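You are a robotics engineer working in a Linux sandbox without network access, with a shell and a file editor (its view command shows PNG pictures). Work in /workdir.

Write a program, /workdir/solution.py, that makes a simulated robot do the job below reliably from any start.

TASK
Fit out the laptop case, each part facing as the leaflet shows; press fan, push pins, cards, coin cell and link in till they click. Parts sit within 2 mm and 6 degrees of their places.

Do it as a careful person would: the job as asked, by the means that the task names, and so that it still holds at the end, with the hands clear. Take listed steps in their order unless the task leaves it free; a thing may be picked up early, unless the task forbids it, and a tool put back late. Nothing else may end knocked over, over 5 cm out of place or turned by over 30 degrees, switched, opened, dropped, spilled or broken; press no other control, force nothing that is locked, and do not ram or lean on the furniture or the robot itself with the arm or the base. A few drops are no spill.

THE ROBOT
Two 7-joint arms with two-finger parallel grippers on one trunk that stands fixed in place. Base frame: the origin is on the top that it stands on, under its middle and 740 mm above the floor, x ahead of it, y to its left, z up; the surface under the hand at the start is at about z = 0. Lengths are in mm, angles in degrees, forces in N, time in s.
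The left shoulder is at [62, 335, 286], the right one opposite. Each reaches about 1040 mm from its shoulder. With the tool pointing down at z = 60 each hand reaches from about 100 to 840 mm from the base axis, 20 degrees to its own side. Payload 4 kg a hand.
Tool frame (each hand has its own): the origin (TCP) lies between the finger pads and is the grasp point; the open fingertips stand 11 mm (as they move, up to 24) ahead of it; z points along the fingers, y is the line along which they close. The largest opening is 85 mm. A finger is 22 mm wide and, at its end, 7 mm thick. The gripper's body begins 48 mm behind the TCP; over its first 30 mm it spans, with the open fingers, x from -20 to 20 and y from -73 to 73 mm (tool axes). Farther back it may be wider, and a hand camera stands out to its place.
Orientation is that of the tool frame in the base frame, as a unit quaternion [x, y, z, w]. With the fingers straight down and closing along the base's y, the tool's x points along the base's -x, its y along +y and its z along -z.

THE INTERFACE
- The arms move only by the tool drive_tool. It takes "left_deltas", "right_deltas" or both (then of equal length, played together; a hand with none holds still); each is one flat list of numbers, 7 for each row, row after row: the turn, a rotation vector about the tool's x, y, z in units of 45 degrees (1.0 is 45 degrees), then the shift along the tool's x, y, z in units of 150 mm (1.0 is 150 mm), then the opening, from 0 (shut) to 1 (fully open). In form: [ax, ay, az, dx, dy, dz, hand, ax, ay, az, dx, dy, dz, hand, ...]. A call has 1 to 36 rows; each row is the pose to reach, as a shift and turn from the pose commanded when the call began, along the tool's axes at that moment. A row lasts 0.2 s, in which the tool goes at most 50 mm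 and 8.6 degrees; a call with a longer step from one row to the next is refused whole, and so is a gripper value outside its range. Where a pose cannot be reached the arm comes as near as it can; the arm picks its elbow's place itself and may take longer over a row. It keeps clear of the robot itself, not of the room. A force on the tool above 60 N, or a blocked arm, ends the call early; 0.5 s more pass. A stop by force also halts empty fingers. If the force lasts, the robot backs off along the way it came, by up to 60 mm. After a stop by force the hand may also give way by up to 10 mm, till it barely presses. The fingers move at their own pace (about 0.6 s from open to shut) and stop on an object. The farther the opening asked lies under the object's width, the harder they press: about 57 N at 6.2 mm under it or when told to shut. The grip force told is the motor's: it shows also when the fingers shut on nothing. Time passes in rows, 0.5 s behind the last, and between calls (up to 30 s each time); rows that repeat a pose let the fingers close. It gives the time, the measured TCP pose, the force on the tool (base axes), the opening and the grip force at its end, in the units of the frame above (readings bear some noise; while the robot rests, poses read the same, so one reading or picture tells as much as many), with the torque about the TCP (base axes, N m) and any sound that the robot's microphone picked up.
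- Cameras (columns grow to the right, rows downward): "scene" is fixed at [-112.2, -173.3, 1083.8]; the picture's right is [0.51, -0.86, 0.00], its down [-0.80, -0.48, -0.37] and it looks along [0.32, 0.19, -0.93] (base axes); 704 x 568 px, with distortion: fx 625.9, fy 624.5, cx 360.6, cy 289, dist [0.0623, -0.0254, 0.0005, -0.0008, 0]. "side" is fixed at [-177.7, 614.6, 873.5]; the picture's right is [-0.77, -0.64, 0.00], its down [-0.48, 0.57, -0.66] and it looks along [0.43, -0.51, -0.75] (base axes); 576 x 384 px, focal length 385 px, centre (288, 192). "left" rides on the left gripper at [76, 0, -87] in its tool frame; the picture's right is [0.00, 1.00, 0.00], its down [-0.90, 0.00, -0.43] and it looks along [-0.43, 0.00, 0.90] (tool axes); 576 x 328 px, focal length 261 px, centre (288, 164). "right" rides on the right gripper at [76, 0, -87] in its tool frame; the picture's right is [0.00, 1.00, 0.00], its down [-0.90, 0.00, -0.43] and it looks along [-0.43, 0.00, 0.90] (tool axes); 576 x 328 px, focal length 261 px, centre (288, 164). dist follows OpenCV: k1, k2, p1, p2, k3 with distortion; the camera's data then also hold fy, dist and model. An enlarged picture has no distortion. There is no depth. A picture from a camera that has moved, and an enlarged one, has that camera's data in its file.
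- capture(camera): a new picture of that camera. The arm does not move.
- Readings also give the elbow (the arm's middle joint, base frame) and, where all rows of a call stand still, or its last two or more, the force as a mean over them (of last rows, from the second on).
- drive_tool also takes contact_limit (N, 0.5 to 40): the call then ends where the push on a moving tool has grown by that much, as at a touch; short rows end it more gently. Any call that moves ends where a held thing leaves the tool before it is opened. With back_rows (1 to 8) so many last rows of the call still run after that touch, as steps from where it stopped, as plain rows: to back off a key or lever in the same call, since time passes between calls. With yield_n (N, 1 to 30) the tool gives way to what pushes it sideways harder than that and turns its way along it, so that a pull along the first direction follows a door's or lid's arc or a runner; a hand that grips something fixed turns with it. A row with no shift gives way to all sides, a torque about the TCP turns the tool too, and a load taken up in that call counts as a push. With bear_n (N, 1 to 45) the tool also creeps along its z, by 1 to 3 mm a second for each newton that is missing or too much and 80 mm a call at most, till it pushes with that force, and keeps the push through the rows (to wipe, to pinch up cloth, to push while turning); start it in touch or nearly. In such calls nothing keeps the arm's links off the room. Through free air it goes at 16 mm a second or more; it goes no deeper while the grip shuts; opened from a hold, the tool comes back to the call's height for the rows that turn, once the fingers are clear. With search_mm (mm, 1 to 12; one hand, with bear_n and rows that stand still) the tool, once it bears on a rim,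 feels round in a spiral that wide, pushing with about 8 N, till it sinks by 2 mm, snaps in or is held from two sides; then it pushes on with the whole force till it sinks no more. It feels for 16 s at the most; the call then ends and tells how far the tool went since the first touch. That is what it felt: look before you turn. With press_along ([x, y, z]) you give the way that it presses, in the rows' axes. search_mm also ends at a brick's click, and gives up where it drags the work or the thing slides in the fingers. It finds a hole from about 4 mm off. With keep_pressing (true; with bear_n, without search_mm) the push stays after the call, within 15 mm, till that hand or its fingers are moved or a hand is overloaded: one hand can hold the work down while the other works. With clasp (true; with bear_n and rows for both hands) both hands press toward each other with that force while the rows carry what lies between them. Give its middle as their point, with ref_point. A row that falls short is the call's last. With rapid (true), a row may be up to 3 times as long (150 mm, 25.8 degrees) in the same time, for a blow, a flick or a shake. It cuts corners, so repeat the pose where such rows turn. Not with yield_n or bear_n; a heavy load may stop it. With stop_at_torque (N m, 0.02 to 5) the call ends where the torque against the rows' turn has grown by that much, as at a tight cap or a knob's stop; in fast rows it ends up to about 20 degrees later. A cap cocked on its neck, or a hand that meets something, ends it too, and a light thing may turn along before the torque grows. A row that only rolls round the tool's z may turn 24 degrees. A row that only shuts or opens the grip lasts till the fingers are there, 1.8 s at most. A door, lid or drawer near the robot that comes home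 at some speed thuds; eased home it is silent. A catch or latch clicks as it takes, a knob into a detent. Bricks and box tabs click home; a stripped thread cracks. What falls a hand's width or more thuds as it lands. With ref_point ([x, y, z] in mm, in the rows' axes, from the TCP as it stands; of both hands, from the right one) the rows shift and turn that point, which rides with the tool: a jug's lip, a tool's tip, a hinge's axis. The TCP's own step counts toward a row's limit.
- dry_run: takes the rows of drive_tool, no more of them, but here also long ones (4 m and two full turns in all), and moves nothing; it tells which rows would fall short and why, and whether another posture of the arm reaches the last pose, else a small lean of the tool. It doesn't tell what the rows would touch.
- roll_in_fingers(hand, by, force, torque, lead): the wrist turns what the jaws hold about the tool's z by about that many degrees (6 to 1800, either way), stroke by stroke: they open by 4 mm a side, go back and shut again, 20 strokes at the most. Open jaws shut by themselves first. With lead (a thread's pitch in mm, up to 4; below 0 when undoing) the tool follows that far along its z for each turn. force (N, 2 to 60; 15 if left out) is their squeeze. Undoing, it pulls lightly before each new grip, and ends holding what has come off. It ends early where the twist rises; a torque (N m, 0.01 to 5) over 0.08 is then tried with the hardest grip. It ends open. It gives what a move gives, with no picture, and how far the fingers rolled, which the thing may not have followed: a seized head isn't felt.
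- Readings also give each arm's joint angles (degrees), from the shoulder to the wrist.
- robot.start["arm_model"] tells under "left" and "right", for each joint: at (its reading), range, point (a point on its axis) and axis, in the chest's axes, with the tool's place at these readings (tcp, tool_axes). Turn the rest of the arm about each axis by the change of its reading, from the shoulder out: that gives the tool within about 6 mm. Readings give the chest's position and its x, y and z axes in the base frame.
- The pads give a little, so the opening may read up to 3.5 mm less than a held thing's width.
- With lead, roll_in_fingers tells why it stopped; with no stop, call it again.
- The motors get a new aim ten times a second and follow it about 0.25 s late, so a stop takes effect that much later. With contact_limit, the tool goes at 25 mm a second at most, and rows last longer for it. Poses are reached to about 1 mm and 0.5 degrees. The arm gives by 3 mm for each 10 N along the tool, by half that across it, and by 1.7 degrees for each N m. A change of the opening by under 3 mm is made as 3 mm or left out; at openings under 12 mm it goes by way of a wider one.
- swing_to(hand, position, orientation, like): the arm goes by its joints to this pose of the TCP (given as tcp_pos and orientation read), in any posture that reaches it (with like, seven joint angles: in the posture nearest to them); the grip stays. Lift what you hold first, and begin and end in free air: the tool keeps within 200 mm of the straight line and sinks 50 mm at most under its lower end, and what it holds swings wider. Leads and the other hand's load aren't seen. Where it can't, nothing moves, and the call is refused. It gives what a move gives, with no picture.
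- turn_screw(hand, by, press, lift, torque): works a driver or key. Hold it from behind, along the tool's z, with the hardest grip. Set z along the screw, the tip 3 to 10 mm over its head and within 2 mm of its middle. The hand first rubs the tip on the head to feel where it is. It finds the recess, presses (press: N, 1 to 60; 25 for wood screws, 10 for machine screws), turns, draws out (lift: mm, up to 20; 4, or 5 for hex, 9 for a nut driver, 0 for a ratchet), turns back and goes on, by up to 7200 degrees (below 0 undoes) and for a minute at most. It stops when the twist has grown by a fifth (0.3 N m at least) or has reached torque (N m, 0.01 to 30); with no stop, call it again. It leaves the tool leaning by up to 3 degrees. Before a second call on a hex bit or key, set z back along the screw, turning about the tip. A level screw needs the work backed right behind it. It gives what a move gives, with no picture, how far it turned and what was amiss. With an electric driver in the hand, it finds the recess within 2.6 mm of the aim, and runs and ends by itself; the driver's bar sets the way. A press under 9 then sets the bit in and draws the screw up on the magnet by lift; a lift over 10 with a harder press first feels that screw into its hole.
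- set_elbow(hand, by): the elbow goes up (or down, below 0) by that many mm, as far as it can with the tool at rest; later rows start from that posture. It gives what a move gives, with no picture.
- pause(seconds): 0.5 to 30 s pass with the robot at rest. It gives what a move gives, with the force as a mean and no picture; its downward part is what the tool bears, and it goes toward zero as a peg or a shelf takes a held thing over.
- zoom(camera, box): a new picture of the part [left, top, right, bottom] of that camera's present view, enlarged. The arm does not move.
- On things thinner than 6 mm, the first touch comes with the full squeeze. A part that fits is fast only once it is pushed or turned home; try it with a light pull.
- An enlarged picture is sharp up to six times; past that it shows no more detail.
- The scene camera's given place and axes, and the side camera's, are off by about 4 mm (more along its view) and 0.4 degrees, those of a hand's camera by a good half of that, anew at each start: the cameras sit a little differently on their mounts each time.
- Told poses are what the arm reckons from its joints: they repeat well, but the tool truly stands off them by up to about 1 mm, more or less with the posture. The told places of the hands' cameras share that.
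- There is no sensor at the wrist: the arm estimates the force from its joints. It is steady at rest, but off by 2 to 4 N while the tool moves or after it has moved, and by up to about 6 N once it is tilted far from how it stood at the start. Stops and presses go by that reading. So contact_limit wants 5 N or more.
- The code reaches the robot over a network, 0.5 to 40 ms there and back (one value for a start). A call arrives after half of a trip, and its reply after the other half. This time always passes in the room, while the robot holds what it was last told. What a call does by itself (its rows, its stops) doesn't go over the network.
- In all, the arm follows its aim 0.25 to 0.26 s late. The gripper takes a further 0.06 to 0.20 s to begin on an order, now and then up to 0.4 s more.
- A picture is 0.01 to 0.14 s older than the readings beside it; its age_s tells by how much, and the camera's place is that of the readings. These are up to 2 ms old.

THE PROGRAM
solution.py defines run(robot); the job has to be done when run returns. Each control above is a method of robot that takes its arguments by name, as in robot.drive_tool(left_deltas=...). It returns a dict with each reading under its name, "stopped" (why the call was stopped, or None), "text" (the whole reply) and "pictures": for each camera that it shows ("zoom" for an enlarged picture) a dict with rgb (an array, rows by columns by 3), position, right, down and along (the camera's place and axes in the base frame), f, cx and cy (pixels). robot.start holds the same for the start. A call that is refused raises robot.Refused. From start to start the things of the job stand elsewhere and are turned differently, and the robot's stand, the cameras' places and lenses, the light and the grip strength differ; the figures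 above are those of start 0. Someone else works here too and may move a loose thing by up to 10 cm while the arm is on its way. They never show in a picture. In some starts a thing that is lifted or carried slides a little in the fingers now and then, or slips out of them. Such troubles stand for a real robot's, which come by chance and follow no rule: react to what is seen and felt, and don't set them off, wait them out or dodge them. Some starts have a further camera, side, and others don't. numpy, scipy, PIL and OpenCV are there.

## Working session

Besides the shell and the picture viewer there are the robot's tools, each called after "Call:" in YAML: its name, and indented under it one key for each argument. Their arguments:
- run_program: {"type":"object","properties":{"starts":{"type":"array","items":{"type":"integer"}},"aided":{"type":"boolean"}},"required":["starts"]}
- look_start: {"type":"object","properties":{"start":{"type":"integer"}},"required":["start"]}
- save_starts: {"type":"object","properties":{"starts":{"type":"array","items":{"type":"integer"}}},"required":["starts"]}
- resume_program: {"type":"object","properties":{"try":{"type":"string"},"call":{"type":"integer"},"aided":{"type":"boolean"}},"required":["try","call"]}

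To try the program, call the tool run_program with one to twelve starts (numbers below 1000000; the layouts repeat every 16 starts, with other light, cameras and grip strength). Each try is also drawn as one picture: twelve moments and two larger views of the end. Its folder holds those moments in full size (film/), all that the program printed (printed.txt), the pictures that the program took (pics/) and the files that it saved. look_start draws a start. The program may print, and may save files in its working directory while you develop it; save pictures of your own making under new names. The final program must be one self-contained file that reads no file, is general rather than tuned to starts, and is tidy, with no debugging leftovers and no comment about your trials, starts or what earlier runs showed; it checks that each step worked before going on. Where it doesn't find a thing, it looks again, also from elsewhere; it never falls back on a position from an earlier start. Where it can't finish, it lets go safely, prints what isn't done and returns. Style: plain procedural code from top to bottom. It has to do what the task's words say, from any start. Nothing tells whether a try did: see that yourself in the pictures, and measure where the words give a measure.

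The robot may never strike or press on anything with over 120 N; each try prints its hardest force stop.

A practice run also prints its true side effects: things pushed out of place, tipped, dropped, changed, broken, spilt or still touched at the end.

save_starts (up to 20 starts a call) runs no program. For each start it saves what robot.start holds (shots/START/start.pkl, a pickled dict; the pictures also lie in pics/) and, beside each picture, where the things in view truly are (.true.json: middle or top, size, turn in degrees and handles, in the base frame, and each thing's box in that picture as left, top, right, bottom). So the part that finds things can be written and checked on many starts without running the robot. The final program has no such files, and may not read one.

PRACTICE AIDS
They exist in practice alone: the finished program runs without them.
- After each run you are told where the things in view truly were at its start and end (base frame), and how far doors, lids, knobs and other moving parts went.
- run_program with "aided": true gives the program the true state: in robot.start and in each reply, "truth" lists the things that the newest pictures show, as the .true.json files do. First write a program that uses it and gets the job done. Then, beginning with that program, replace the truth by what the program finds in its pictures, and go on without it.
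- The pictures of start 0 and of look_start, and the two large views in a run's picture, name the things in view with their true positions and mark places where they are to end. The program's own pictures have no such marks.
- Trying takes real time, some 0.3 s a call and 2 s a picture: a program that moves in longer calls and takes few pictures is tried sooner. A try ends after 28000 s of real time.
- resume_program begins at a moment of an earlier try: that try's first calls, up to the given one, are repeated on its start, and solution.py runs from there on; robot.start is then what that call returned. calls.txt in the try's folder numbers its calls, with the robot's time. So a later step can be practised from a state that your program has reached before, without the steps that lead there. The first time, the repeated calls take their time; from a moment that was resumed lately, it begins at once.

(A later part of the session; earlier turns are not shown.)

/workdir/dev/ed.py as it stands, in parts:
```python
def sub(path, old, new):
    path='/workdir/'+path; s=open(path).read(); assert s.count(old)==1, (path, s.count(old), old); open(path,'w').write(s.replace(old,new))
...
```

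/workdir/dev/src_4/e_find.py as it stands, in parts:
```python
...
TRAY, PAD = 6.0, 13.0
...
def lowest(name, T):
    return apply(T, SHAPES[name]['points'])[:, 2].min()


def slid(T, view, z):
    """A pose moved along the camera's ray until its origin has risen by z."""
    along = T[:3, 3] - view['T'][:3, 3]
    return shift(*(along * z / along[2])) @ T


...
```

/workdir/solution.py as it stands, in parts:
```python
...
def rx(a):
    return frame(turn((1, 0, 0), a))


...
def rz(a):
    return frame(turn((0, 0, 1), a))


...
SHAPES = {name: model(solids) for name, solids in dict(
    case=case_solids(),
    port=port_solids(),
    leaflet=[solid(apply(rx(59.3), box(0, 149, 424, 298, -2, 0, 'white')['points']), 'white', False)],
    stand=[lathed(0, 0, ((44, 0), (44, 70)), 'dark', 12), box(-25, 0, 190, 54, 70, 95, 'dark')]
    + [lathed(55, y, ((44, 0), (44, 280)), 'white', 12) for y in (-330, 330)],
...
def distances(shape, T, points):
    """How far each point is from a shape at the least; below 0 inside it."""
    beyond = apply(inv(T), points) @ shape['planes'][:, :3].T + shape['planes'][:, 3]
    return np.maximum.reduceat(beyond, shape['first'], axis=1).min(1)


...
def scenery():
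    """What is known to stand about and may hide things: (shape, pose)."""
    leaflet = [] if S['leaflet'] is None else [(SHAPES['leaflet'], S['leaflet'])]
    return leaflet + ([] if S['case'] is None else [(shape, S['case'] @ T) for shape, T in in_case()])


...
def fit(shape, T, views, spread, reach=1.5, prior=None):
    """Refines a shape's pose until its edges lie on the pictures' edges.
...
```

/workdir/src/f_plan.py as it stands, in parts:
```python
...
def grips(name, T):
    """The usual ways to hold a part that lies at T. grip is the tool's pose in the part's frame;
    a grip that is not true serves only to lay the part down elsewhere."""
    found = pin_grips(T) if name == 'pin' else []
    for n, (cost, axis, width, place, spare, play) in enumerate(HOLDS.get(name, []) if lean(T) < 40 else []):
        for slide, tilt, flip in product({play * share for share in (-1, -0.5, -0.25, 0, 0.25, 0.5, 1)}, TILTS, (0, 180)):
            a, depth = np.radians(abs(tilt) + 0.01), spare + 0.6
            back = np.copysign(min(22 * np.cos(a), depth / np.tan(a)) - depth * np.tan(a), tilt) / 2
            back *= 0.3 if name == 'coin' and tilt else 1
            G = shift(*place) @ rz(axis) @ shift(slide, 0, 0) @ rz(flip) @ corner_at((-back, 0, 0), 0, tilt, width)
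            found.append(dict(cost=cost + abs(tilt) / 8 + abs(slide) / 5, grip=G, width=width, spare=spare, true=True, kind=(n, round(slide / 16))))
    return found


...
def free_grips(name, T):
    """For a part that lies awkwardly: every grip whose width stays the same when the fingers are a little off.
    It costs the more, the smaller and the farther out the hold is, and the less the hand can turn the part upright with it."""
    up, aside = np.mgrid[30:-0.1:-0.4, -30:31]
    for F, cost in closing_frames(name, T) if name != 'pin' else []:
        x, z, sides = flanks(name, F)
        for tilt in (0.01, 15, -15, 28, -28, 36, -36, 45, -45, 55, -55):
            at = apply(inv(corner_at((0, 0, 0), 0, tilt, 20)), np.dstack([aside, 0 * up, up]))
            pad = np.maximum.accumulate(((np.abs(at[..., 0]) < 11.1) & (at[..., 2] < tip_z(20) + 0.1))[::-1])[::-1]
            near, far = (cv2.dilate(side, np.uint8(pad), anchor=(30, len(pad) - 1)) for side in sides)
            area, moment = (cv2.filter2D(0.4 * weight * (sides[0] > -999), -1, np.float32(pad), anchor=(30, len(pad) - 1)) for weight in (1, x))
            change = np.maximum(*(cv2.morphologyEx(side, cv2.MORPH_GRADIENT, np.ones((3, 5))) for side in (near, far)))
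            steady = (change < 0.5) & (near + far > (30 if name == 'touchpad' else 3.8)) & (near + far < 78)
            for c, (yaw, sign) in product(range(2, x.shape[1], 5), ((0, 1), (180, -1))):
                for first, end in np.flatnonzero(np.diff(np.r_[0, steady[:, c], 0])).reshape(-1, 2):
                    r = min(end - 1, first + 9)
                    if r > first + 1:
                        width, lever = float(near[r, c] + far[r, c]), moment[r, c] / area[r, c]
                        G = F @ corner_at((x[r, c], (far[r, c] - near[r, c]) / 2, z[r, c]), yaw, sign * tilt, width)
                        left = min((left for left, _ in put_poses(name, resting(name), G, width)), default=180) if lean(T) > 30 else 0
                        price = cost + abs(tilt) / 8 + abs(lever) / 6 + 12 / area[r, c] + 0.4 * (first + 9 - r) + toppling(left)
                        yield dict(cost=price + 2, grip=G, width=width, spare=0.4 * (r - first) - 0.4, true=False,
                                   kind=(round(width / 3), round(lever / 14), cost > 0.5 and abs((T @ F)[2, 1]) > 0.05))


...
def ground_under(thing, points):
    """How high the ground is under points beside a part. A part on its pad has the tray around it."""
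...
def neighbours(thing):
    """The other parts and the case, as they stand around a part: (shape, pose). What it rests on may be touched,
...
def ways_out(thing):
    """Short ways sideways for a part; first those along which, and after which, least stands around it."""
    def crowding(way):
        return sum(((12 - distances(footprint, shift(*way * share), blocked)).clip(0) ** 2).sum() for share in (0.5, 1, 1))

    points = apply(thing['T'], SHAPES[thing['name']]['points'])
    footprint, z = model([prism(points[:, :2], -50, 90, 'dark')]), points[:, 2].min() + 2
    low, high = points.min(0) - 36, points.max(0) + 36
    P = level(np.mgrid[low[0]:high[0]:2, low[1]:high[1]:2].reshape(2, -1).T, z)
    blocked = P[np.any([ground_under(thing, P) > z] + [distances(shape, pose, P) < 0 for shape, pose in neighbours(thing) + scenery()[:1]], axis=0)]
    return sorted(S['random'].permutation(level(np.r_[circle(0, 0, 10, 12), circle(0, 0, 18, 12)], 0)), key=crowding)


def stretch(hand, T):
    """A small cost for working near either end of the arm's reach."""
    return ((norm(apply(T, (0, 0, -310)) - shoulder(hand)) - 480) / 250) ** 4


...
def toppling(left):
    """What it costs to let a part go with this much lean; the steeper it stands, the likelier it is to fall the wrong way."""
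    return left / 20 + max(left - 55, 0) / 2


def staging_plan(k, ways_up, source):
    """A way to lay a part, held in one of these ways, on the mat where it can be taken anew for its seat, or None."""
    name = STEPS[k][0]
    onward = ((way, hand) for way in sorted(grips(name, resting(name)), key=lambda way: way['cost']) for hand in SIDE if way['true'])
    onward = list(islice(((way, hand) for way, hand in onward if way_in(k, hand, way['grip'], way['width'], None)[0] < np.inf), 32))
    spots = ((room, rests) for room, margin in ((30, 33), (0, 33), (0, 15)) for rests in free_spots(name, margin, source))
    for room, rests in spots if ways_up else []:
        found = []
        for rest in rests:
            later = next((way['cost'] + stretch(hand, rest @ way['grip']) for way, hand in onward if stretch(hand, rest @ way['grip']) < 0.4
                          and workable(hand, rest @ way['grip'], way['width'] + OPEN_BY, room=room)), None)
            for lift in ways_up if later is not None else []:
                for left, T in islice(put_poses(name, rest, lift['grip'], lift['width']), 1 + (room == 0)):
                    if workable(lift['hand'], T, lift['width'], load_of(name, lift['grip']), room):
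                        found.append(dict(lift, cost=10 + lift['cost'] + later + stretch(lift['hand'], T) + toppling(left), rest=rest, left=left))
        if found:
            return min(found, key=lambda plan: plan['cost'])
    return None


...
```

```bash
cd /workdir && cat src/e_find.py
```

```text
# ---------------------------------------------------------------- finding things

# The ranges of brightness, of red against green and of blue against green that each colour takes.
TINTS = dict(black=((0, -0.1, -0.1), (0.6, 0.1, 0.1)), dark=((0, -0.15, -0.1), (0.9, 0.15, 0.12)),
             white=((0.5, -0.08, -0.12), (2, 0.08, 0.06)), metal=((0.2, -0.08, -0.08), (2, 0.1, 0.08)),
             green=((0, -1, -1), (1.1, -0.06, -0.06)), blue=((0, -1, 0.04), (1.1, 0, 1)), red=((0, 0.1, -0.1), (1.1, 1, 0.1)),
             orange=((0, 0.1, -1), (1.1, 1, -0.06)), yellow=((0.3, -0.2, -1), (1.3, 0.3, -0.05)),
             crimson=((0, 0.3, -0.1), (0.6, 1, 0.01)))
ALIKE_AFTER = dict(speaker=180, touchpad=180, link=180, coin=90)
ON_SIDE = dict(speaker=[ry(90)], hinge=[rx(90), rx(-90)], link=[rx(90)])
TRAY, PAD = 6.0, 13.0
PIXELS = np.dstack(np.meshgrid(np.arange(576.0), np.arange(328.0)))


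def rays(view, uv):
    return np.concatenate([(uv - view['c']) / view['f'], np.ones_like(uv[..., :1])], -1) @ view['T'][:3, :3].T


def ground(view, uv, z):
    """Where the pixels' rays meet the level z."""
    eye, along = view['T'][:3, 3], rays(view, np.asarray(uv, float))
    return eye + along * (z - eye[2]) / np.minimum(along[..., 2:], -0.05)


def tint(view, rgb):
    r, g, b = np.moveaxis(rgb / S['white'][view['hand']], -1, 0)
    bright = (r + g + b) / 3
    return np.stack([bright, (r - g) / (bright + 0.2), (b - g) / (bright + 0.2)], -1)


def floor_level(view, uv):
    """How high the ground is at these pixels, going by its colour: the green mat, a pale tray or something else."""
    bright, red, blue = np.moveaxis(tint(view, sample(view['rgb'], uv)), -1, 0)
    mat = (red < -0.09) & (blue > red) & (blue < 0.03) & (bright < 0.65)
    return np.where(inside(view, uv), np.where(mat, 0, np.where(red < 0.09, TRAY, PAD)), np.inf)


def changes(old, new):
    """The surroundings of all that differs between two pictures from the same place, as a mask."""
    before, square = sample(old['rgb'], project(old, ground(new, PIXELS, 12))), np.ones((3, 3))
    before *= np.median((new['rgb'] + 1) / (before + 1))
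    excess = np.maximum(cv2.erode(before, square) - new['rgb'], new['rgb'] - cv2.dilate(before, square))
    differs = ((excess - 0.06 * before).max(2) > 4 + 4 * new['grain']) & inside(new, PIXELS)
    return cv2.dilate(np.float32(cv2.blur(np.float32(differs), (5, 5)) > 0.2), np.ones((9, 9)))


def shows(view, rgb, colour):
    """How well these pixels pass for a colour, from 0 to 1."""
    seen = tint(view, rgb)
    return np.exp(-(((seen - np.clip(seen, *TINTS[colour])) / (0.12, 0.04, 0.04)) ** 2).sum(-1))


def colours_at(shape, T, view, uv):
    """The colours that a shape at this pose has at these pixels; 'none' beside it."""
    eye = view['T'][:3, 3]
    enter, leave = crossings(shape, apply(inv(T), eye + rays(view, uv) * 1.3 * norm(T[:3, 3] - eye)), apply(inv(T), eye))
    names = np.array([s['colour'] for s in shape['solids']])[np.where(enter < leave, leave, 0).argmax(1)]
    return np.where((enter < leave).any(1), names, 'none')


def colour_match(shape, T, view):
    """How well the picture's colours agree with those of a shape at this pose, from 0 to 1."""
    outline = project(view, apply(T, shape['points']))
    uv = np.mgrid[0:1:24j, 0:1:24j].reshape(2, -1).T * np.ptp(outline, axis=0) + outline.min(0)
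    names, seen = colours_at(shape, T, view, uv), sample(view['rgb'], uv[None])[0]
    hit = inside(view, uv) & np.isin(names, list(TINTS))
    return sum(shows(view, seen[hit & (names == name)], name).sum() for name in set(names[hit])) / max(hit.sum(), 1)


def edge_field(image, grain, weight=1.0):
    """The directions of an image's edges as doubled angles; strong edges all count the same."""
    gx, gy = (cv2.Sobel(image, cv2.CV_32F, *axis) / 8 for axis in ((1, 0), (0, 1)))
    field = np.stack([(gx * gx - gy * gy).mean(2), (2 * gx * gy).mean(2)], -1)
    return cv2.GaussianBlur(np.float32(field * (weight / (norm(field, axis=2) + (grain + 1.5) ** 2))[..., None]), (0, 0), 0.7)


def agreement(field, points, along):
    """For each cell of an edge field, how well it bears out edges at these points from there, with these directions."""
    cells, angle = np.round(points).astype(int), 2 * np.arctan2(along[:, 1], along[:, 0])
    half = np.abs(cells).max()
    pattern = np.zeros((2 * half + 1, 2 * half + 1, 2), np.float32)
    np.add.at(pattern, (cells[:, 1] + half, cells[:, 0] + half), -np.c_[np.cos(angle), np.sin(angle)] / len(cells))
    return cv2.matchTemplate(cv2.copyMakeBorder(field, half, half, half, half, cv2.BORDER_CONSTANT), pattern, cv2.TM_CCORR)


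def outline_of(name, T, eye, spacing):
    """The points on a part's edges that an eye sees with nothing in the way, and the edges' directions."""
    points, along = edge_points(SHAPES[name], apply(inv(T), eye), spacing)
    shown = ~hidden(SHAPES[name], T, apply(T, points), eye)
    return apply(T, points[shown]), along[shown] @ T[:3, :3].T


def plan_view(view, z, pitch, area):
    """The picture's edge field on the level z as seen from above, and the x and y of its first cell."""
    corners = ground(view, [(0, 0), (576, 0), (0, 328), (576, 328)], z)[:, :2]
    low, high = np.maximum(corners.min(0), area[0]), np.minimum(corners.max(0), area[1])
    if (high - low).min() < 8 * pitch:
        return None, low
    x, y = np.meshgrid(np.arange(low[0], high[0], pitch), np.arange(low[1], high[1], pitch))
    uv = project(view, np.stack([x, y, np.full_like(x, z)], -1))
    blur = max(0.4 * pitch * view['f'] / (view['T'][2, 3] - z), 0.3)
    top = sample(cv2.GaussianBlur(view['rgb'], (0, 0), blur), uv)
    return edge_field(top, view['grain'], inside(view, uv) * sample(view['changed'], uv)), low


def stances(name, fallen=False):
    """The ways in which a thing rests on the level z = 0, each with the angle after which it looks the same.
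    One that has fallen may lie on its back or its side."""
    if name == 'pin':
        return [(shift(-2, 0, 5.5), 360), (shift(0, 0, 8) @ ry(90), 1)]
    others = [(raised(R, -lowest(name, R)), 360) for R in [rx(180)] + ON_SIDE.get(name, []) if fallen]
    return [(raised(np.eye(4), 3 * (name == 'sink')), ALIKE_AFTER.get(name, 360))] + others


def matches(name, view, area, z, pitch, most, fallen=False, yaws=None):
    """The best places for a shape's outline in a picture: (score, pose), were its top at the level z."""
    field, low = plan_view(view, z, pitch, area)
    found = []
    for stance, period in stances(name, fallen) if field is not None else []:
        points, along = outline_of(name, stance, np.array([0, 0, 3000.0]), pitch * 0.7)
        radius = norm(points[:, :2], axis=1).max() / pitch
        best, best_yaw = np.zeros(field.shape[:2]), np.zeros(field.shape[:2])
        for yaw in np.arange(0, period, min(150 / radius, 20)) if yaws is None else yaws:
            score = agreement(field, apply(rz(yaw), points)[:, :2] / pitch, apply(rz(yaw), along))
            best, best_yaw = np.maximum(best, score), np.where(score > best, yaw, best_yaw)
        rows, columns = np.nonzero((best == cv2.dilate(best, np.ones((9, 9)))) & (best > 0.15))
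        for k in np.argsort(-best[rows, columns])[:most]:
            r, c = rows[k], columns[k]
            place = shift(*(low + np.array([c, r]) * pitch), z - np.median(points[:, 2]))
            found.append((best[r, c], place @ rz(best_yaw[r, c]) @ stance))
    return sorted(found, key=lambda match: -match[0])


def all_turns(name):
    """The ways in which a fallen part may be turned, in coarse steps."""
    if name == 'pin':
        return [rz(yaw) @ ry(slant) for slant in (0, -30, 30) for yaw in range(0, 360, 20)] + [ry(90), ry(-90)]
    period = ALIKE_AFTER.get(name, 360)
    slants = [rx(slant) @ rz(way) for slant in (20, 45, 68, 90, 112, 135, 160) for way in range(0, period, 45 if abs(slant - 90) > 40 else 90)]
    return [rz(yaw) @ slant for slant in [np.eye(4), rx(180)] + slants for yaw in range(0, 360, 12)]


def pose_matches(name, point, views):
    """The best poses for a part whose middle is near a point: every turn is tried at every place around, in all pictures.
    Its edges have to show there, and the colour of each of its bodies."""
    shape, cell, fields, found = SHAPES[name], max(size_of(name) / 45, 0.5), [], []
    places = np.mgrid[-16:17, -16:17, 2:32].reshape(3, -1).T * (max(cell, 1), max(cell, 1), 1) + point * (1, 1, 0)
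    for view in views:
        pitch = cell * view['f'] / norm(point - view['T'][:3, 3])
        small = cv2.resize(cv2.GaussianBlur(view['rgb'], (0, 0), 0.3 * pitch), None, fx=1 / pitch, fy=1 / pitch)
        tints = {colour: cv2.GaussianBlur(np.float32(shows(view, small, colour)), (0, 0), 4 if name == 'pin' else 1) for colour in TINTS}
        fields.append((pitch, edge_field(small, view['grain']), tints, np.float32(project(view, places)[None] + 0.5) / pitch - 0.5))
    for R in all_turns(name):
        T, score = shift(*point) @ R @ shift(*-middle_of(name)), 0
        for view, (pitch, field, tints, uv) in zip(views, fields):
            points, along = outline_of(name, T, view['T'][:3, 3], 0.8 * cell)
            middle, at, bodies = (project(view, P) for P in (point, points, apply(T, middles(shape))))
            tinted = [sample(tints[colour], uv + np.float32(body - middle) / pitch)[0]
                      for body, colour in zip(bodies, colours_at(shape, T, view, bodies)) if colour in tints]
            edged = agreement(field, (at - middle) / pitch, project(view, points + 0.1 * along) - at)
            score += sample(edged, uv)[0] * sum(tinted) / max(len(tinted), 1)
        found.append((score.max(), shift(*places[score.argmax()] - point) @ T))
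    return [T for _, T in sorted(found, key=lambda match: -match[0])[:12 if name == 'pin' else 40]]


def middles(shape):
    return np.array([body['points'].mean(0) for body in shape['solids']])


def middle_of(name):
    points = SHAPES[name]['points']
    return np.array([4.0, 0, 0]) if name == 'pin' else (points.min(0) + points.max(0)) / 2


def tumbled(name, T):
    return name != 'pin' and lean(T) > 50


def lowest(name, T):
    return apply(T, SHAPES[name]['points'])[:, 2].min()


def slid(T, view, z):
    """A pose moved along the camera's ray until its origin has risen by z."""
    along = T[:3, 3] - view['T'][:3, 3]
    return shift(*(along * z / along[2])) @ T


def looseness(name, mm, tilt):
    """The spread for a fit: a pin may not roll, since nothing shows it."""
    return (*mm, 0.01, tilt, 10) if name == 'pin' else (*mm, tilt, tilt, 6)


def likeness(name, T, views, shares):
    """How well edges and colours bear out a pose, from 0 to 1. The long edges of other things easily pass for a part
    that is not level, so its edges have to show in every direction; a plain back or side counts less still."""
    if name != 'pin' and lean(T) > 12:
        weight = 0.46 if tumbled(name, T) else 0.51
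        shares = [weight * (share + least_share(SHAPES[name], T, view)) for view, share in zip(views, shares)]
    return float(np.mean([share * colour_match(SHAPES[name], T, view) for view, share in zip(views, shares)]))


def size_of(name):
    return np.ptp(SHAPES[name]['points'], axis=0).max()


def overlap(name, T, other, U):
    """How much of the smaller of two parts the other one covers, seen from above."""
    outlines = [cv2.convexHull(np.float32(apply(pose, SHAPES[part]['points'])[:, :2])) for part, pose in ((name, T), (other, U))]
    return cv2.intersectConvexConvex(*outlines)[0] / min(map(cv2.contourArea, outlines))


def ringed(T, view):
    """For what share of the ways out from a pin's head the picture gets darker, as it does all round a true pin."""
    spokes = level(circle(0, 0, 1), 0)[:, None] * np.arange(0, 9, 0.5)[:, None]
    bright = sample(view['rgb'], project(view, apply(T, (4, 0, 0)) + spokes)).mean(2) + 1
    return np.clip((1 - bright[:, 9:].min(1) / bright[:, :6].mean()) / 0.08, 0, 1).mean()


def sightings(name, views, wanted, fallen):
    """Where a part may lie in these pictures, best first: (score, pose, picture). One that has fallen may lean."""
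    rough, most = [], 90 if name == 'pin' and not fallen else 14
    for view in views:
        pitch = max(min(size_of(name) / 32, 3), 0.9 * view['T'][2, 3] / view['f'], 0.6)
        rough += [(score, T, view) for score, T in matches(name, view, S['bench'], 14, pitch, most, fallen) if wanted(T) and not any(
            hidden(shape, pose, raised(T, 3)[None, :3, 3], view['T'][:3, 3])[0]
            for shape, pose in ((SHAPES['leaflet'], S['leaflet']), (SHAPES['stand'], np.eye(4)), view['blockers'][0]))]
    rough = [(score * (0.15 + colour_match(SHAPES[name], T, view)), T, view) for score, T, view in rough]
    found, spread = [], looseness(name, (4, 4, 4), 10 if fallen or name == 'sink' else 1.5)
    slants = [np.eye(4)] + [rx(28), rx(-28), ry(28), ry(-28)] * (fallen and name != 'pin')
    for _, T, view in sorted(rough, key=lambda match: -match[0])[:most]:
        fits = [fit(SHAPES[name], slid(T @ slant, view, z - lowest(name, T @ slant)), [view], spread, 2) for z in (0, PAD) for slant in slants]
        T, shares = max(fits, key=lambda result: result[1][0])
        whole = inside(view, project(view, apply(T, edge_points(SHAPES[name], apply(inv(T), view['T'][:3, 3]), 1)[0]))).mean()
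        found.append((likeness(name, T, [view], shares) * min(whole + 0.15, 1) * (ringed(T, view) ** 2 if name == 'pin' else 1), T, view))
    found.sort(key=lambda match: -match[0])
    return [one for k, one in enumerate(found) if all(overlap(name, one[1], name, other[1]) < 0.1 for other in found[:k])]


def to_hole(point, view):
    """The way from a point on the heat sink to the dark round hole near it; none if the fingers or the held pin hide it."""
    ways = level(np.mgrid[-10:10.1:0.25, -10:10.1:0.25].reshape(2, -1).T, 0)
    radius = norm(ways, axis=1).reshape(81, 81)
    covered = [hidden(shape, T, point + ways, view['T'][:3, 3]) for shape, T in (view['blockers'][0], view['blockers'][-1])]
    shown = cv2.erode(np.float32(~np.any(covered, axis=0)).reshape(81, 81), np.ones((3, 3)))
    bright, means = np.log(sample(view['rgb'], project(view, point + ways).reshape(81, 81, 2)).mean(2) + 8), []
    for patch in (radius < 2.3, (radius > 2.8) & (radius < 3.8)):
        seen, total = (cv2.filter2D(image, -1, np.float32(patch / patch.sum())) for image in (shown, bright * shown))
        means.append(np.where(seen > 0.4, total / (seen + 1e-6), np.nan))
    contrast = np.nan_to_num(means[1] - means[0]) * (radius < 6)
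    return ways[contrast.argmax()] * (contrast.max() > 0.9)


def find_case(views):
    rough = [(*match, view) for view in views for match in matches('case', view, S['bench'], 12, 2.5, 2, yaws=np.arange(-104, -75, 2))]
    fits = [fit(SHAPES['case'], slid(T, view, -T[2, 3]), [view], (6, 6, 0.05, 0.01, 0.01, 2), 3) for _, T, view in rough]
    return max(((shares[0], T) for T, shares in fits), key=lambda result: result[0], default=(0, None))


def find_leaflet(views):
    """Seeks the pose behind the case at which the leaflet's outline has paper inside it and none outside."""
    def outline(grow):
        along = np.linspace(0.05, 0.95, 12)
        return apply(rx(59.3), [(424 * t - 212, -grow, 0) for t in along] + [(u * (212 + grow), 298 * t, 0) for t in along for u in (-1, 1)])

    def contrast(poses, view):
        pale = []
        for grow in (-5, 5):
            uv = project(view, outline(grow) @ poses[:, :3, :3].transpose(0, 2, 1) + poses[:, None, :3, 3])
            pale.append(np.where(inside(view, uv), np.minimum(sample(view['rgb'], uv).min(-1) / S['white'][view['hand']].min(), 0.6), np.nan))
        return np.nansum(pale[0] - pale[1], axis=1)

    poses = np.array([S['case'] @ shift(x, y, 0) @ rz(yaw)
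                      for x in range(-150, 151, 6) for y in range(125, 290, 5) for yaw in range(-18, 19, 3)])
    score = sum(contrast(poses, view) for view in views)
    return score.max(), poses[score.argmax()]
```

```bash
cd /workdir && python3 - <<'EOF'
exec(open('/workdir/dev/ed.py').read())
sub('src/e_find.py', "    slants = [rx(slant) @ rz(way) for slant in (20, 45, 68, 90, 112, 135, 160) for way in range(0, period, 45 if abs(slant - 90) > 40 else 90)]",
"    slants = [rx(slant) @ rz(way) for slant in (20, 45, 68, 90, 112, 135, 160)\n              for way in range(0, period, 45 if abs(slant - 90) > 40 else 90)]")
sub('src/e_find.py', "        fits = [fit(SHAPES[name], slid(T @ slant, view, z - lowest(name, T @ slant)), [view], spread, 2) for z in (0, PAD) for slant in slants]",
"        fits = [fit(SHAPES[name], slid(T @ slant, view, z - lowest(name, T @ slant)), [view], spread, 2)\n                for z in (0, PAD) for slant in slants]")
sub('src/f_plan.py', "grip=G, width=width, spare=spare, true=True, kind=(n, round(slide / 16))))", "grip=G, width=width, spare=spare, true=True,\n                              kind=(n, round(slide / 16))))")
sub('src/f_plan.py', "np.float32(pad), anchor=(30, len(pad) - 1)) for weight in (1, x))", "np.float32(pad), anchor=(30, len(pad) - 1))\n                            for weight in (1, x))")
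sub('src/f_plan.py', "    blocked = P[np.any([ground_under(thing, P) > z] + [distances(shape, pose, P) < 0 for shape, pose in neighbours(thing) + scenery()[:1]], axis=0)]",
"    taken = [distances(shape, pose, P) < 0 for shape, pose in neighbours(thing) + scenery()[:1]]\n    blocked = P[np.any(taken + [ground_under(thing, P) > z], axis=0)]")
sub('src/f_plan.py', "                        found.append(dict(lift, cost=10 + lift['cost'] + later + stretch(lift['hand'], T) + toppling(left), rest=rest, left=left))",
"                        cost = 10 + lift['cost'] + later + stretch(lift['hand'], T) + toppling(left)\n                        found.append(dict(lift, cost=cost, rest=rest, left=left))")
EOF
cat src/*.py > solution.py && python3 -c "import solution" && cp solution.py dev/final_3.py && rm -rf dev/src_5 && cp -r src dev/src_5
```

```text
(no output)
```

Call:
run_program:
  starts: [304,305,306,307,308]

```text
start 304: the program ran to its end; ended at 1424 s after 817 calls; force stops 0; side effects: none; picture: runs/047_start304/film.png
truly, at the start (base frame, mm): blue touchpad board middle [419.0, -238.0, 15.0], turned -88.0 degrees; long battery pack middle [410.0, 402.0, 16.0], turned -92.0 degrees; laptop speaker middle [218.0, 501.0, 18.0], turned -92.0 degrees; lid hinge middle [240.0, 350.0, 18.0], turned -92.0 degrees; laptop speaker middle [216.0, 445.0, 18.0], turned -92.0 degrees; lid hinge middle [186.0, 352.0, 18.0], turned -92.0 degrees; copper heat sink middle [6.0, 153.0, 6.0], turned 76.0 degrees; green port board middle [400.0, -373.0, 17.0], turned -88.0 degrees; cooling fan middle [319.0, 329.0, 18.0], turned -92.0 degrees; push pin middle [391.0, -96.0, 6.0], turned 44.0 degrees; push pin middle [380.0, -427.0, 6.0], turned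 -64.0 degrees; green memory module middle [349.0, -232.0, 15.0], turned -88.0 degrees; green memory module middle [285.0, -234.0, 15.0], turned 92.0 degrees; red storage card middle [224.0, -242.0, 15.0], turned -88.0 degrees; coin cell middle [304.0, -390.0, 15.0], turned -88.0 degrees; radio card middle [302.0, -328.0, 15.0], turned -88.0 degrees
truly, at the end (base frame, mm): blue touchpad board middle [169.0, 50.0, 13.0], turned -90.0 degrees; long battery pack middle [169.0, 44.0, 19.0], turned -90.0 degrees; laptop speaker middle [170.0, 184.0, 16.0], turned -90.0 degrees; lid hinge middle [327.0, -72.0, 16.0], turned -90.0 degrees; laptop speaker middle [170.0, -84.0, 16.0], turned -90.0 degrees; lid hinge middle [327.0, 172.0, 16.0], turned -90.0 degrees; copper heat sink middle [295.0, 146.0, 17.0], turned -90.0 degrees; green port board middle [264.0, -75.0, 17.0], turned -90.0 degrees; cooling fan middle [254.0, 174.0, 16.0], turned -90.0 degrees; push pin middle [273.0, 108.0, 21.0], turned 164.0 degrees; push pin middle [319.0, 108.0, 21.0], turned 153.0 degrees; green memory module middle [309.0, 32.0, 17.0], turned -90.0 degrees; green memory module middle [263.0, 32.0, 17.0], turned -90.0 degrees; red storage card middle [223.0, 42.0, 17.0], turned -90.0 degrees; coin cell middle [230.0, 112.0, 17.0], turned -107.0 degrees; radio card middle [275.0, -68.0, 19.0], turned -90.0 degrees
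trying again: there is no second view
trying again: the grip did not take
trying again: the grip did not take
trying again: the grip did not take
all parts are in

start 305: the program ran to its end; ended at 1269 s after 720 calls; force stops 0; side effects: none; picture: runs/047_start305/film.png
truly, at the start (base frame, mm): blue touchpad board middle [432.0, -53.0, 15.0], turned -90.0 degrees; long battery pack middle [345.0, 567.0, 16.0], turned -78.0 degrees; laptop speaker middle [134.0, 616.0, 18.0], turned -78.0 degrees; lid hinge middle [192.0, 475.0, 18.0], turned -78.0 degrees; laptop speaker middle [146.0, 561.0, 18.0], turned -78.0 degrees; lid hinge middle [139.0, 464.0, 18.0], turned -78.0 degrees; copper heat sink middle [250.0, 592.0, 16.0], turned -78.0 degrees; green port board middle [408.0, -187.0, 17.0], turned -90.0 degrees; cooling fan middle [275.0, 474.0, 18.0], turned -78.0 degrees; push pin middle [437.0, -259.0, 6.0], turned 41.0 degrees; push pin middle [494.0, -294.0, 6.0], turned -26.0 degrees; green memory module middle [363.0, -44.0, 15.0], turned -90.0 degrees; green memory module middle [299.0, -44.0, 15.0], turned 90.0 degrees; red storage card middle [237.0, -49.0, 15.0], turned -90.0 degrees; coin cell middle [312.0, -200.0, 15.0], turned -90.0 degrees; radio card middle [312.0, -138.0, 15.0], turned -90.0 degrees
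truly, at the end (base frame, mm): blue touchpad board middle [219.0, 200.0, 13.0], turned -90.0 degrees; long battery pack middle [219.0, 194.0, 18.0], turned -90.0 degrees; laptop speaker middle [219.0, 334.0, 16.0], turned -90.0 degrees; lid hinge middle [376.0, 79.0, 16.0], turned -90.0 degrees; laptop speaker middle [219.0, 67.0, 16.0], turned -90.0 degrees; lid hinge middle [377.0, 322.0, 16.0], turned -90.0 degrees; copper heat sink middle [345.0, 296.0, 17.0], turned -90.0 degrees; green port board middle [313.0, 76.0, 17.0], turned -90.0 degrees; cooling fan middle [303.0, 324.0, 16.0], turned -90.0 degrees; push pin middle [322.0, 258.0, 21.0], turned -78.0 degrees; push pin middle [368.0, 258.0, 21.0], turned -101.0 degrees; green memory module middle [359.0, 182.0, 17.0], turned -90.0 degrees; green memory module middle [313.0, 182.0, 17.0], turned -90.0 degrees; red storage card middle [273.0, 192.0, 17.0], turned -90.0 degrees; coin cell middle [279.0, 262.0, 17.0], turned -90.0 degrees; radio card middle [324.0, 83.0, 19.0], turned -90.0 degrees
all parts are in

start 306: the program ran to its end; ended at 1333 s after 766 calls; force stops 0; side effects: none; picture: runs/047_start306/film.png
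truly, at the start (base frame, mm): blue touchpad board middle [462.0, -292.0, 15.0], turned -90.0 degrees; long battery pack middle [484.0, 363.0, 16.0], turned -89.0 degrees; laptop speaker middle [286.0, 452.0, 18.0], turned -89.0 degrees; lid hinge middle [316.0, 302.0, 18.0], turned -89.0 degrees; laptop speaker middle [287.0, 396.0, 18.0], turned -89.0 degrees; lid hinge middle [262.0, 302.0, 18.0], turned -89.0 degrees; copper heat sink middle [390.0, 467.0, 12.0], turned -85.0 degrees; green port board middle [439.0, -426.0, 17.0], turned -90.0 degrees; cooling fan middle [397.0, 286.0, 18.0], turned -89.0 degrees; push pin middle [553.0, -472.0, 6.0], turned 79.0 degrees; push pin middle [39.0, -162.0, 6.0], turned -133.0 degrees; green memory module middle [393.0, -284.0, 15.0], turned -90.0 degrees; green memory module middle [329.0, -284.0, 15.0], turned 90.0 degrees; red storage card middle [267.0, -290.0, 15.0], turned -90.0 degrees; coin cell middle [343.0, -440.0, 15.0], turned -90.0 degrees; radio card middle [343.0, -378.0, 15.0], turned -90.0 degrees
truly, at the end (base frame, mm): blue touchpad board middle [219.0, 0.0, 13.0], turned -90.0 degrees; long battery pack middle [219.0, -6.0, 19.0], turned -90.0 degrees; laptop speaker middle [220.0, -134.0, 16.0], turned -90.0 degrees; lid hinge middle [377.0, 122.0, 16.0], turned -90.0 degrees; laptop speaker middle [219.0, 134.0, 16.0], turned -90.0 degrees; lid hinge middle [377.0, -122.0, 16.0], turned -90.0 degrees; copper heat sink middle [345.0, 96.0, 17.0], turned -90.0 degrees; green port board middle [313.0, -125.0, 17.0], turned -90.0 degrees; cooling fan middle [303.0, 124.0, 16.0], turned -90.0 degrees; push pin middle [368.0, 58.0, 21.0], turned 174.0 degrees; push pin middle [322.0, 58.0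, 21.0], turned -120.0 degrees; green memory module middle [313.0, -18.0, 17.0], turned -90.0 degrees; green memory module middle [359.0, -18.0, 17.0], turned -90.0 degrees; red storage card middle [273.0, -8.0, 17.0], turned -90.0 degrees; coin cell middle [279.0, 62.0, 17.0], turned -90.0 degrees; radio card middle [324.0, -118.0, 19.0], turned -90.0 degrees
trying again: stopped on the way
all parts are in

start 307: the program ran to its end; ended at 1350 s after 781 calls; force stops 0; side effects: none; picture: runs/047_start307/film.png
truly, at the start (base frame, mm): blue touchpad board middle [484.0, -294.0, 15.0], turned -87.0 degrees; long battery pack middle [456.0, 366.0, 16.0], turned -91.0 degrees; laptop speaker middle [261.0, 462.0, 18.0], turned -91.0 degrees; lid hinge middle [286.0, 311.0, 18.0], turned -91.0 degrees; laptop speaker middle [260.0, 406.0, 18.0], turned -91.0 degrees; lid hinge middle [232.0, 312.0, 18.0], turned -91.0 degrees; copper heat sink middle [30.0, 149.0, 6.0], turned 99.0 degrees; green port board middle [467.0, -429.0, 17.0], turned -87.0 degrees; cooling fan middle [367.0, 292.0, 18.0], turned -91.0 degrees; push pin middle [438.0, -189.0, 6.0], turned 107.0 degrees; push pin middle [271.0, -531.0, 6.0], turned -57.0 degrees; green memory module middle [414.0, -290.0, 15.0], turned -87.0 degrees; green memory module middle [351.0, -293.0, 15.0], turned 93.0 degrees; red storage card middle [289.0, -301.0, 15.0], turned -87.0 degrees; coin cell middle [372.0, -448.0, 15.0], turned -87.0 degrees; radio card middle [369.0, -386.0, 15.0], turned -87.0 degrees
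truly, at the end (base frame, mm): blue touchpad board middle [220.0, 0.0, 13.0], turned -90.0 degrees; long battery pack middle [220.0, -6.0, 19.0], turned -90.0 degrees; laptop speaker middle [220.0, -134.0, 16.0], turned -90.0 degrees; lid hinge middle [377.0, 123.0, 16.0], turned -91.0 degrees; laptop speaker middle [220.0, 134.0, 16.0], turned -90.0 degrees; lid hinge middle [377.0, -122.0, 16.0], turned -90.0 degrees; copper heat sink middle [346.0, 96.0, 17.0], turned -90.0 degrees; green port board middle [313.0, -125.0, 17.0], turned -90.0 degrees; cooling fan middle [304.0, 124.0, 16.0], turned -90.0 degrees; push pin middle [368.0, 58.0, 21.0], turned 163.0 degrees; push pin middle [322.0, 58.0, 21.0], turned -121.0 degrees; green memory module middle [313.0, -18.0, 17.0], turned -90.0 degrees; green memory module middle [359.0, -18.0, 17.0], turned -90.0 degrees; red storage card middle [273.0, -8.0, 17.0], turned -90.0 degrees; coin cell middle [279.0, 62.0, 17.0], turned -90.0 degrees; radio card middle [324.0, -118.0, 19.0], turned -90.0 degrees
all parts are in

start 308: the program ran to its end; ended at 1787 s after 937 calls; force stops 0; side effects: none; picture: runs/047_start308/film.png
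truly, at the start (base frame, mm): blue touchpad board middle [412.0, -126.0, 15.0], turned -95.0 degrees; long battery pack middle [328.0, 546.0, 16.0], turned -103.0 degrees; laptop speaker middle [158.0, 680.0, 18.0], turned -103.0 degrees; lid hinge middle [151.0, 528.0, 18.0], turned -103.0 degrees; laptop speaker middle [145.0, 625.0, 18.0], turned -103.0 degrees; lid hinge middle [98.0, 540.0, 18.0], turned -103.0 degrees; copper heat sink middle [270.0, 637.0, 15.0], turned -105.0 degrees; green port board middle [378.0, -258.0, 17.0], turned -95.0 degrees; cooling fan middle [225.0, 492.0, 18.0], turned -103.0 degrees; push pin middle [156.0, -256.0, 12.0], turned 54.0 degrees; push pin middle [322.0, -194.0, 12.0], turned 116.0 degrees; green memory module middle [344.0, -112.0, 15.0], turned -95.0 degrees; green memory module middle [280.0, -107.0, 15.0], turned 85.0 degrees; red storage card middle [218.0, -108.0, 15.0], turned -95.0 degrees; coin cell middle [281.0, -264.0, 15.0], turned -95.0 degrees; radio card middle [286.0, -202.0, 15.0], turned -95.0 degrees
truly, at the end (base frame, mm): blue touchpad board middle [220.0, 200.0, 13.0], turned -90.0 degrees; long battery pack middle [219.0, 194.0, 18.0], turned -90.0 degrees; laptop speaker middle [220.0, 66.0, 16.0], turned -90.0 degrees; lid hinge middle [377.0, 78.0, 16.0], turned -91.0 degrees; laptop speaker middle [219.0, 334.0, 16.0], turned -90.0 degrees; lid hinge middle [377.0, 322.0, 16.0], turned -90.0 degrees; copper heat sink middle [346.0, 296.0, 17.0], turned -90.0 degrees; green port board middle [313.0, 75.0, 17.0], turned -90.0 degrees; cooling fan middle [303.0, 324.0, 16.0], turned -90.0 degrees; push pin middle [322.0, 258.0, 21.0], turned -92.0 degrees; push pin middle [368.0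, 258.0, 21.0], turned -62.0 degrees; green memory module middle [313.0, 182.0, 17.0], turned -90.0 degrees; green memory module middle [359.0, 182.0, 17.0], turned -90.0 degrees; red storage card middle [273.0, 192.0, 17.0], turned -90.0 degrees; coin cell middle [279.0, 262.0, 17.0], turned -90.0 degrees; radio card middle [324.0, 82.0, 19.0], turned -90.0 degrees
trying again: no pin was found within reach
all parts are in
```

View /workdir/runs/047_start304/film.png

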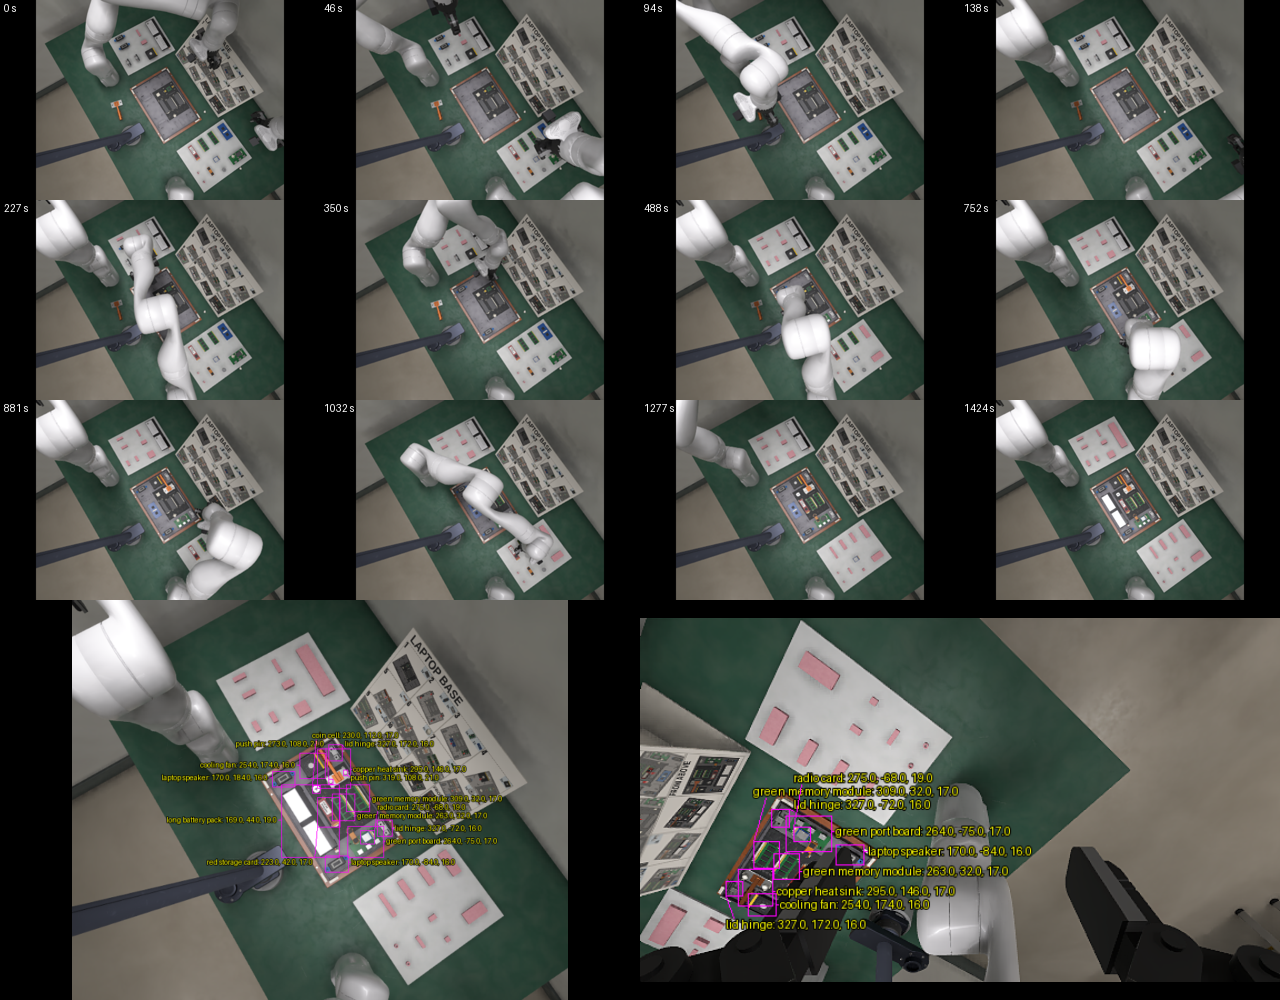

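```bash
cd /workdir; ls runs/047_start304 runs/047_start304/film; ls runs/047_start304/pics | tail -8; cat runs/047_start304/printed.txt; head -5 runs/047_start304/calls.txt | cut -c1-300; for s in 304 305 306 307 308; do echo $s; grep -n -i "stop\|thud\|left the tool" runs/047_start$s/calls.txt | grep -v "contact_limit" | cut -c1-220 | head -8; done
```

```text
runs/047_start304:
calls.txt
film
film.png
pics
printed.txt
solution.py

runs/047_start304/film:
00_0s.png
01_46s.png
02_94s.png
03_138s.png
04_227s.png
05_350s.png
06_488s.png
07_752s.png
08_881s.png
09_1032s.png
10_1277s.png
11_1424s.png
858_zoom.json
858_zoom.png
860_zoom.json
860_zoom.png
863_zoom.json
863_zoom.png
872_zoom.json
872_zoom.png
trying again: there is no second view
trying again: the grip did not take
trying again: the grip did not take
trying again: the grip did not take
all parts are in
1 1.6 s drive_tool
2 3.1 s drive_tool
3 7.3 s swing_to
4 11.6 s swing_to
5 15.8 s swing_to
304
305
306
307
308
```

```bash
cd /workdir && cat > dev/ends.py <<'EOF'
import sys, glob, cv2, numpy as np, re
ims = []
for run in sys.argv[1:]:
    fs = sorted(glob.glob(f'/workdir/runs/{run}/pics/*_zoom.png'), key=lambda f: int(re.findall(r'(\d+)_zoom', f)[0]))
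    im = cv2.imread(fs[-1]); cv2.putText(im, run, (5, 20), 0, 0.6, (0, 255, 255), 2); ims.append(im)
while len(ims) % 2: ims.append(0 * ims[0])
cv2.imwrite('/tmp/a.png', np.vstack([np.hstack(ims[i:i + 2]) for i in range(0, len(ims), 2)]))
EOF
python3 dev/ends.py 047_start304 047_start305 047_start306 047_start307 047_start308
```

```text
(no output)
```

View /tmp/a.png

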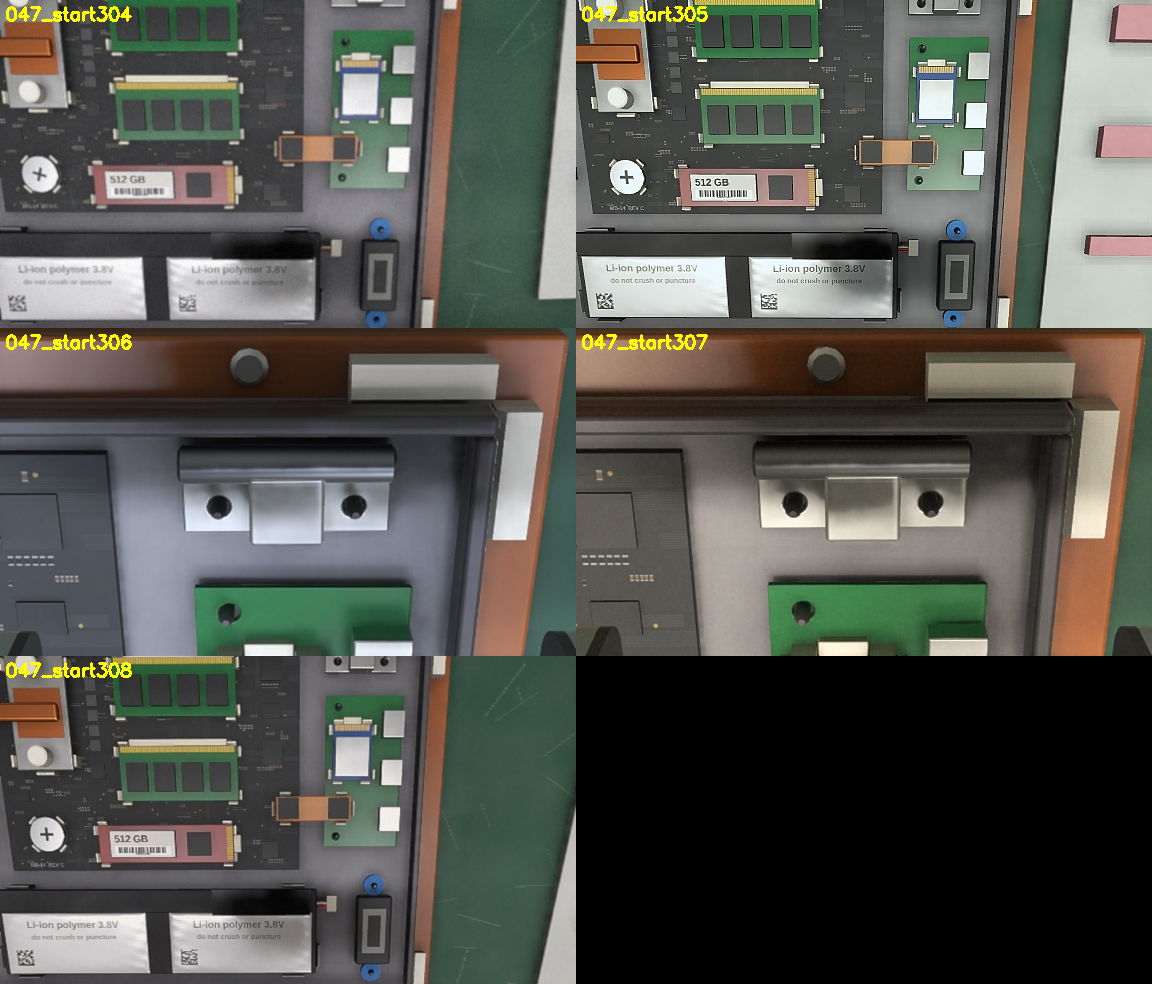

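```bash
cd /workdir && cat > dev/pp.py <<'EOF'
import sys, glob, cv2, numpy as np, re
# pp.py RUN first last [cols] [scale]
run, a, b = sys.argv[1], int(sys.argv[2]), int(sys.argv[3]); cols = int(sys.argv[4]) if len(sys.argv) > 4 else 4; sc = float(sys.argv[5]) if len(sys.argv) > 5 else 0.55
fs = sorted(glob.glob(f'/workdir/runs/{run}/pics/*_zoom.png'), key=lambda f: int(re.findall(r'(\d+)_zoom', f)[0]))
ims = []
for f in fs:
    n = int(re.findall(r'(\d+)_zoom', f)[0])
    if a <= n <= b:
        im = cv2.resize(cv2.resize(cv2.imread(f), (576, 328)), None, fx=sc, fy=sc, interpolation=cv2.INTER_AREA); cv2.putText(im, str(n), (5, 20), 0, 0.6, (0, 255, 255), 2); ims.append(im)
while len(ims) % cols: ims.append(0 * ims[0])
cv2.imwrite('/tmp/a.png', np.vstack([np.hstack(ims[i:i + cols]) for i in range(0, len(ims), cols)])); print(len(ims))
EOF
for s in 304 306 307 308; do ls runs/047_start$s/pics | grep zoom.png | sed 's/_zoom.png//' | sort -n | tr '\n' ' '; echo; echo; done
python3 - <<'EOF'
import glob,re,cv2,numpy as np
ims=[]
for run in ('047_start306','047_start307'):
    fs = sorted(glob.glob(f'/workdir/runs/{run}/pics/*_zoom.png'), key=lambda f: int(re.findall(r'(\d+)_zoom', f)[0]))
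    ims.append(np.hstack([cv2.imread(f) for f in fs[-5:-3]]))
cv2.imwrite('/tmp/a.png', np.vstack(ims))
EOF
```

```text
012 014 017 019 021 023 029 031 034 036 038 040 050 054 057 066 072 074 082 086 089 093 101 103 113 130 132 135 143 146 157 165 167 171 175 177 196 198 208 217 219 224 228 230 240 242 250 252 256 264 266 276 284 286 290 294 296 306 314 316 319 324 326 335 343 345 359 365 367 376 385 387 390 395 397 407 409 419 421 437 439 456 458 482 484 495 510 512 525 533 535 546 559 561 576 580 582 590 599 601 617 626 628 638 646 648 663 672 674 683 691 693 706 715 717 726 734 736 749 752 754 763 771 773 784 793 795 803 810 812 825 833 835 838 840 850 858 860 863 872 

012 015 017 019 021 024 029 032 034 036 039 041 052 058 060 072 076 078 086 091 093 097 108 110 120 129 131 134 140 142 153 162 164 167 181 183 192 202 204 208 213 215 225 233 235 240 244 246 256 264 266 270 274 276 286 294 296 299 308 310 319 327 329 344 348 350 360 368 370 373 383 385 397 411 413 427 440 442 452 467 469 481 484 486 496 504 506 523 532 534 542 551 553 570 574 576 588 592 594 603 612 614 626 637 639 649 657 659 672 681 683 692 700 702 715 719 721 729 731 733 735 743 745 759 768 770 780 788 790 793 804 806 809 811 814 817 819 

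012 015 017 019 021 024 029 032 034 036 038 041 051 057 059 070 074 076 084 089 091 095 106 108 118 127 129 133 138 140 152 160 162 166 170 172 181 183 192 194 197 210 212 221 224 232 234 237 242 244 254 262 264 267 272 274 283 292 294 297 306 308 317 325 327 342 355 357 369 376 378 382 385 387 397 412 414 427 439 441 450 452 468 470 485 501 503 518 522 524 533 542 544 559 564 566 569 571 579 587 589 606 610 612 621 629 631 644 655 657 666 675 677 692 700 702 712 720 722 734 738 740 749 751 758 760 774 783 785 795 803 805 808 819 821 824 826 829 832 834 

012 015 017 019 021 024 029 032 034 036 038 041 048 051 053 061 065 067 071 081 085 089 096 098 108 121 123 128 135 137 149 157 159 163 169 172 195 197 209 212 223 226 229 234 236 241 243 253 255 264 266 269 277 279 287 292 301 303 307 312 314 322 330 332 336 342 344 353 361 363 378 382 384 394 402 404 408 412 414 425 441 443 456 467 469 478 480 484 486 489 494 497 499 511 514 516 519 521 524 526 537 539 545 547 555 557 563 566 568 574 577 579 588 591 593 601 603 606 608 630 632 644 660 662 676 683 685 694 702 704 721 728 730 738 746 748 771 779 781 791 804 806 819 824 826 835 844 846 862 870 872 875 877 887 895 897 909 913 915 923 931 933 948 952 954 957 959 970 983 985 994 996 
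```

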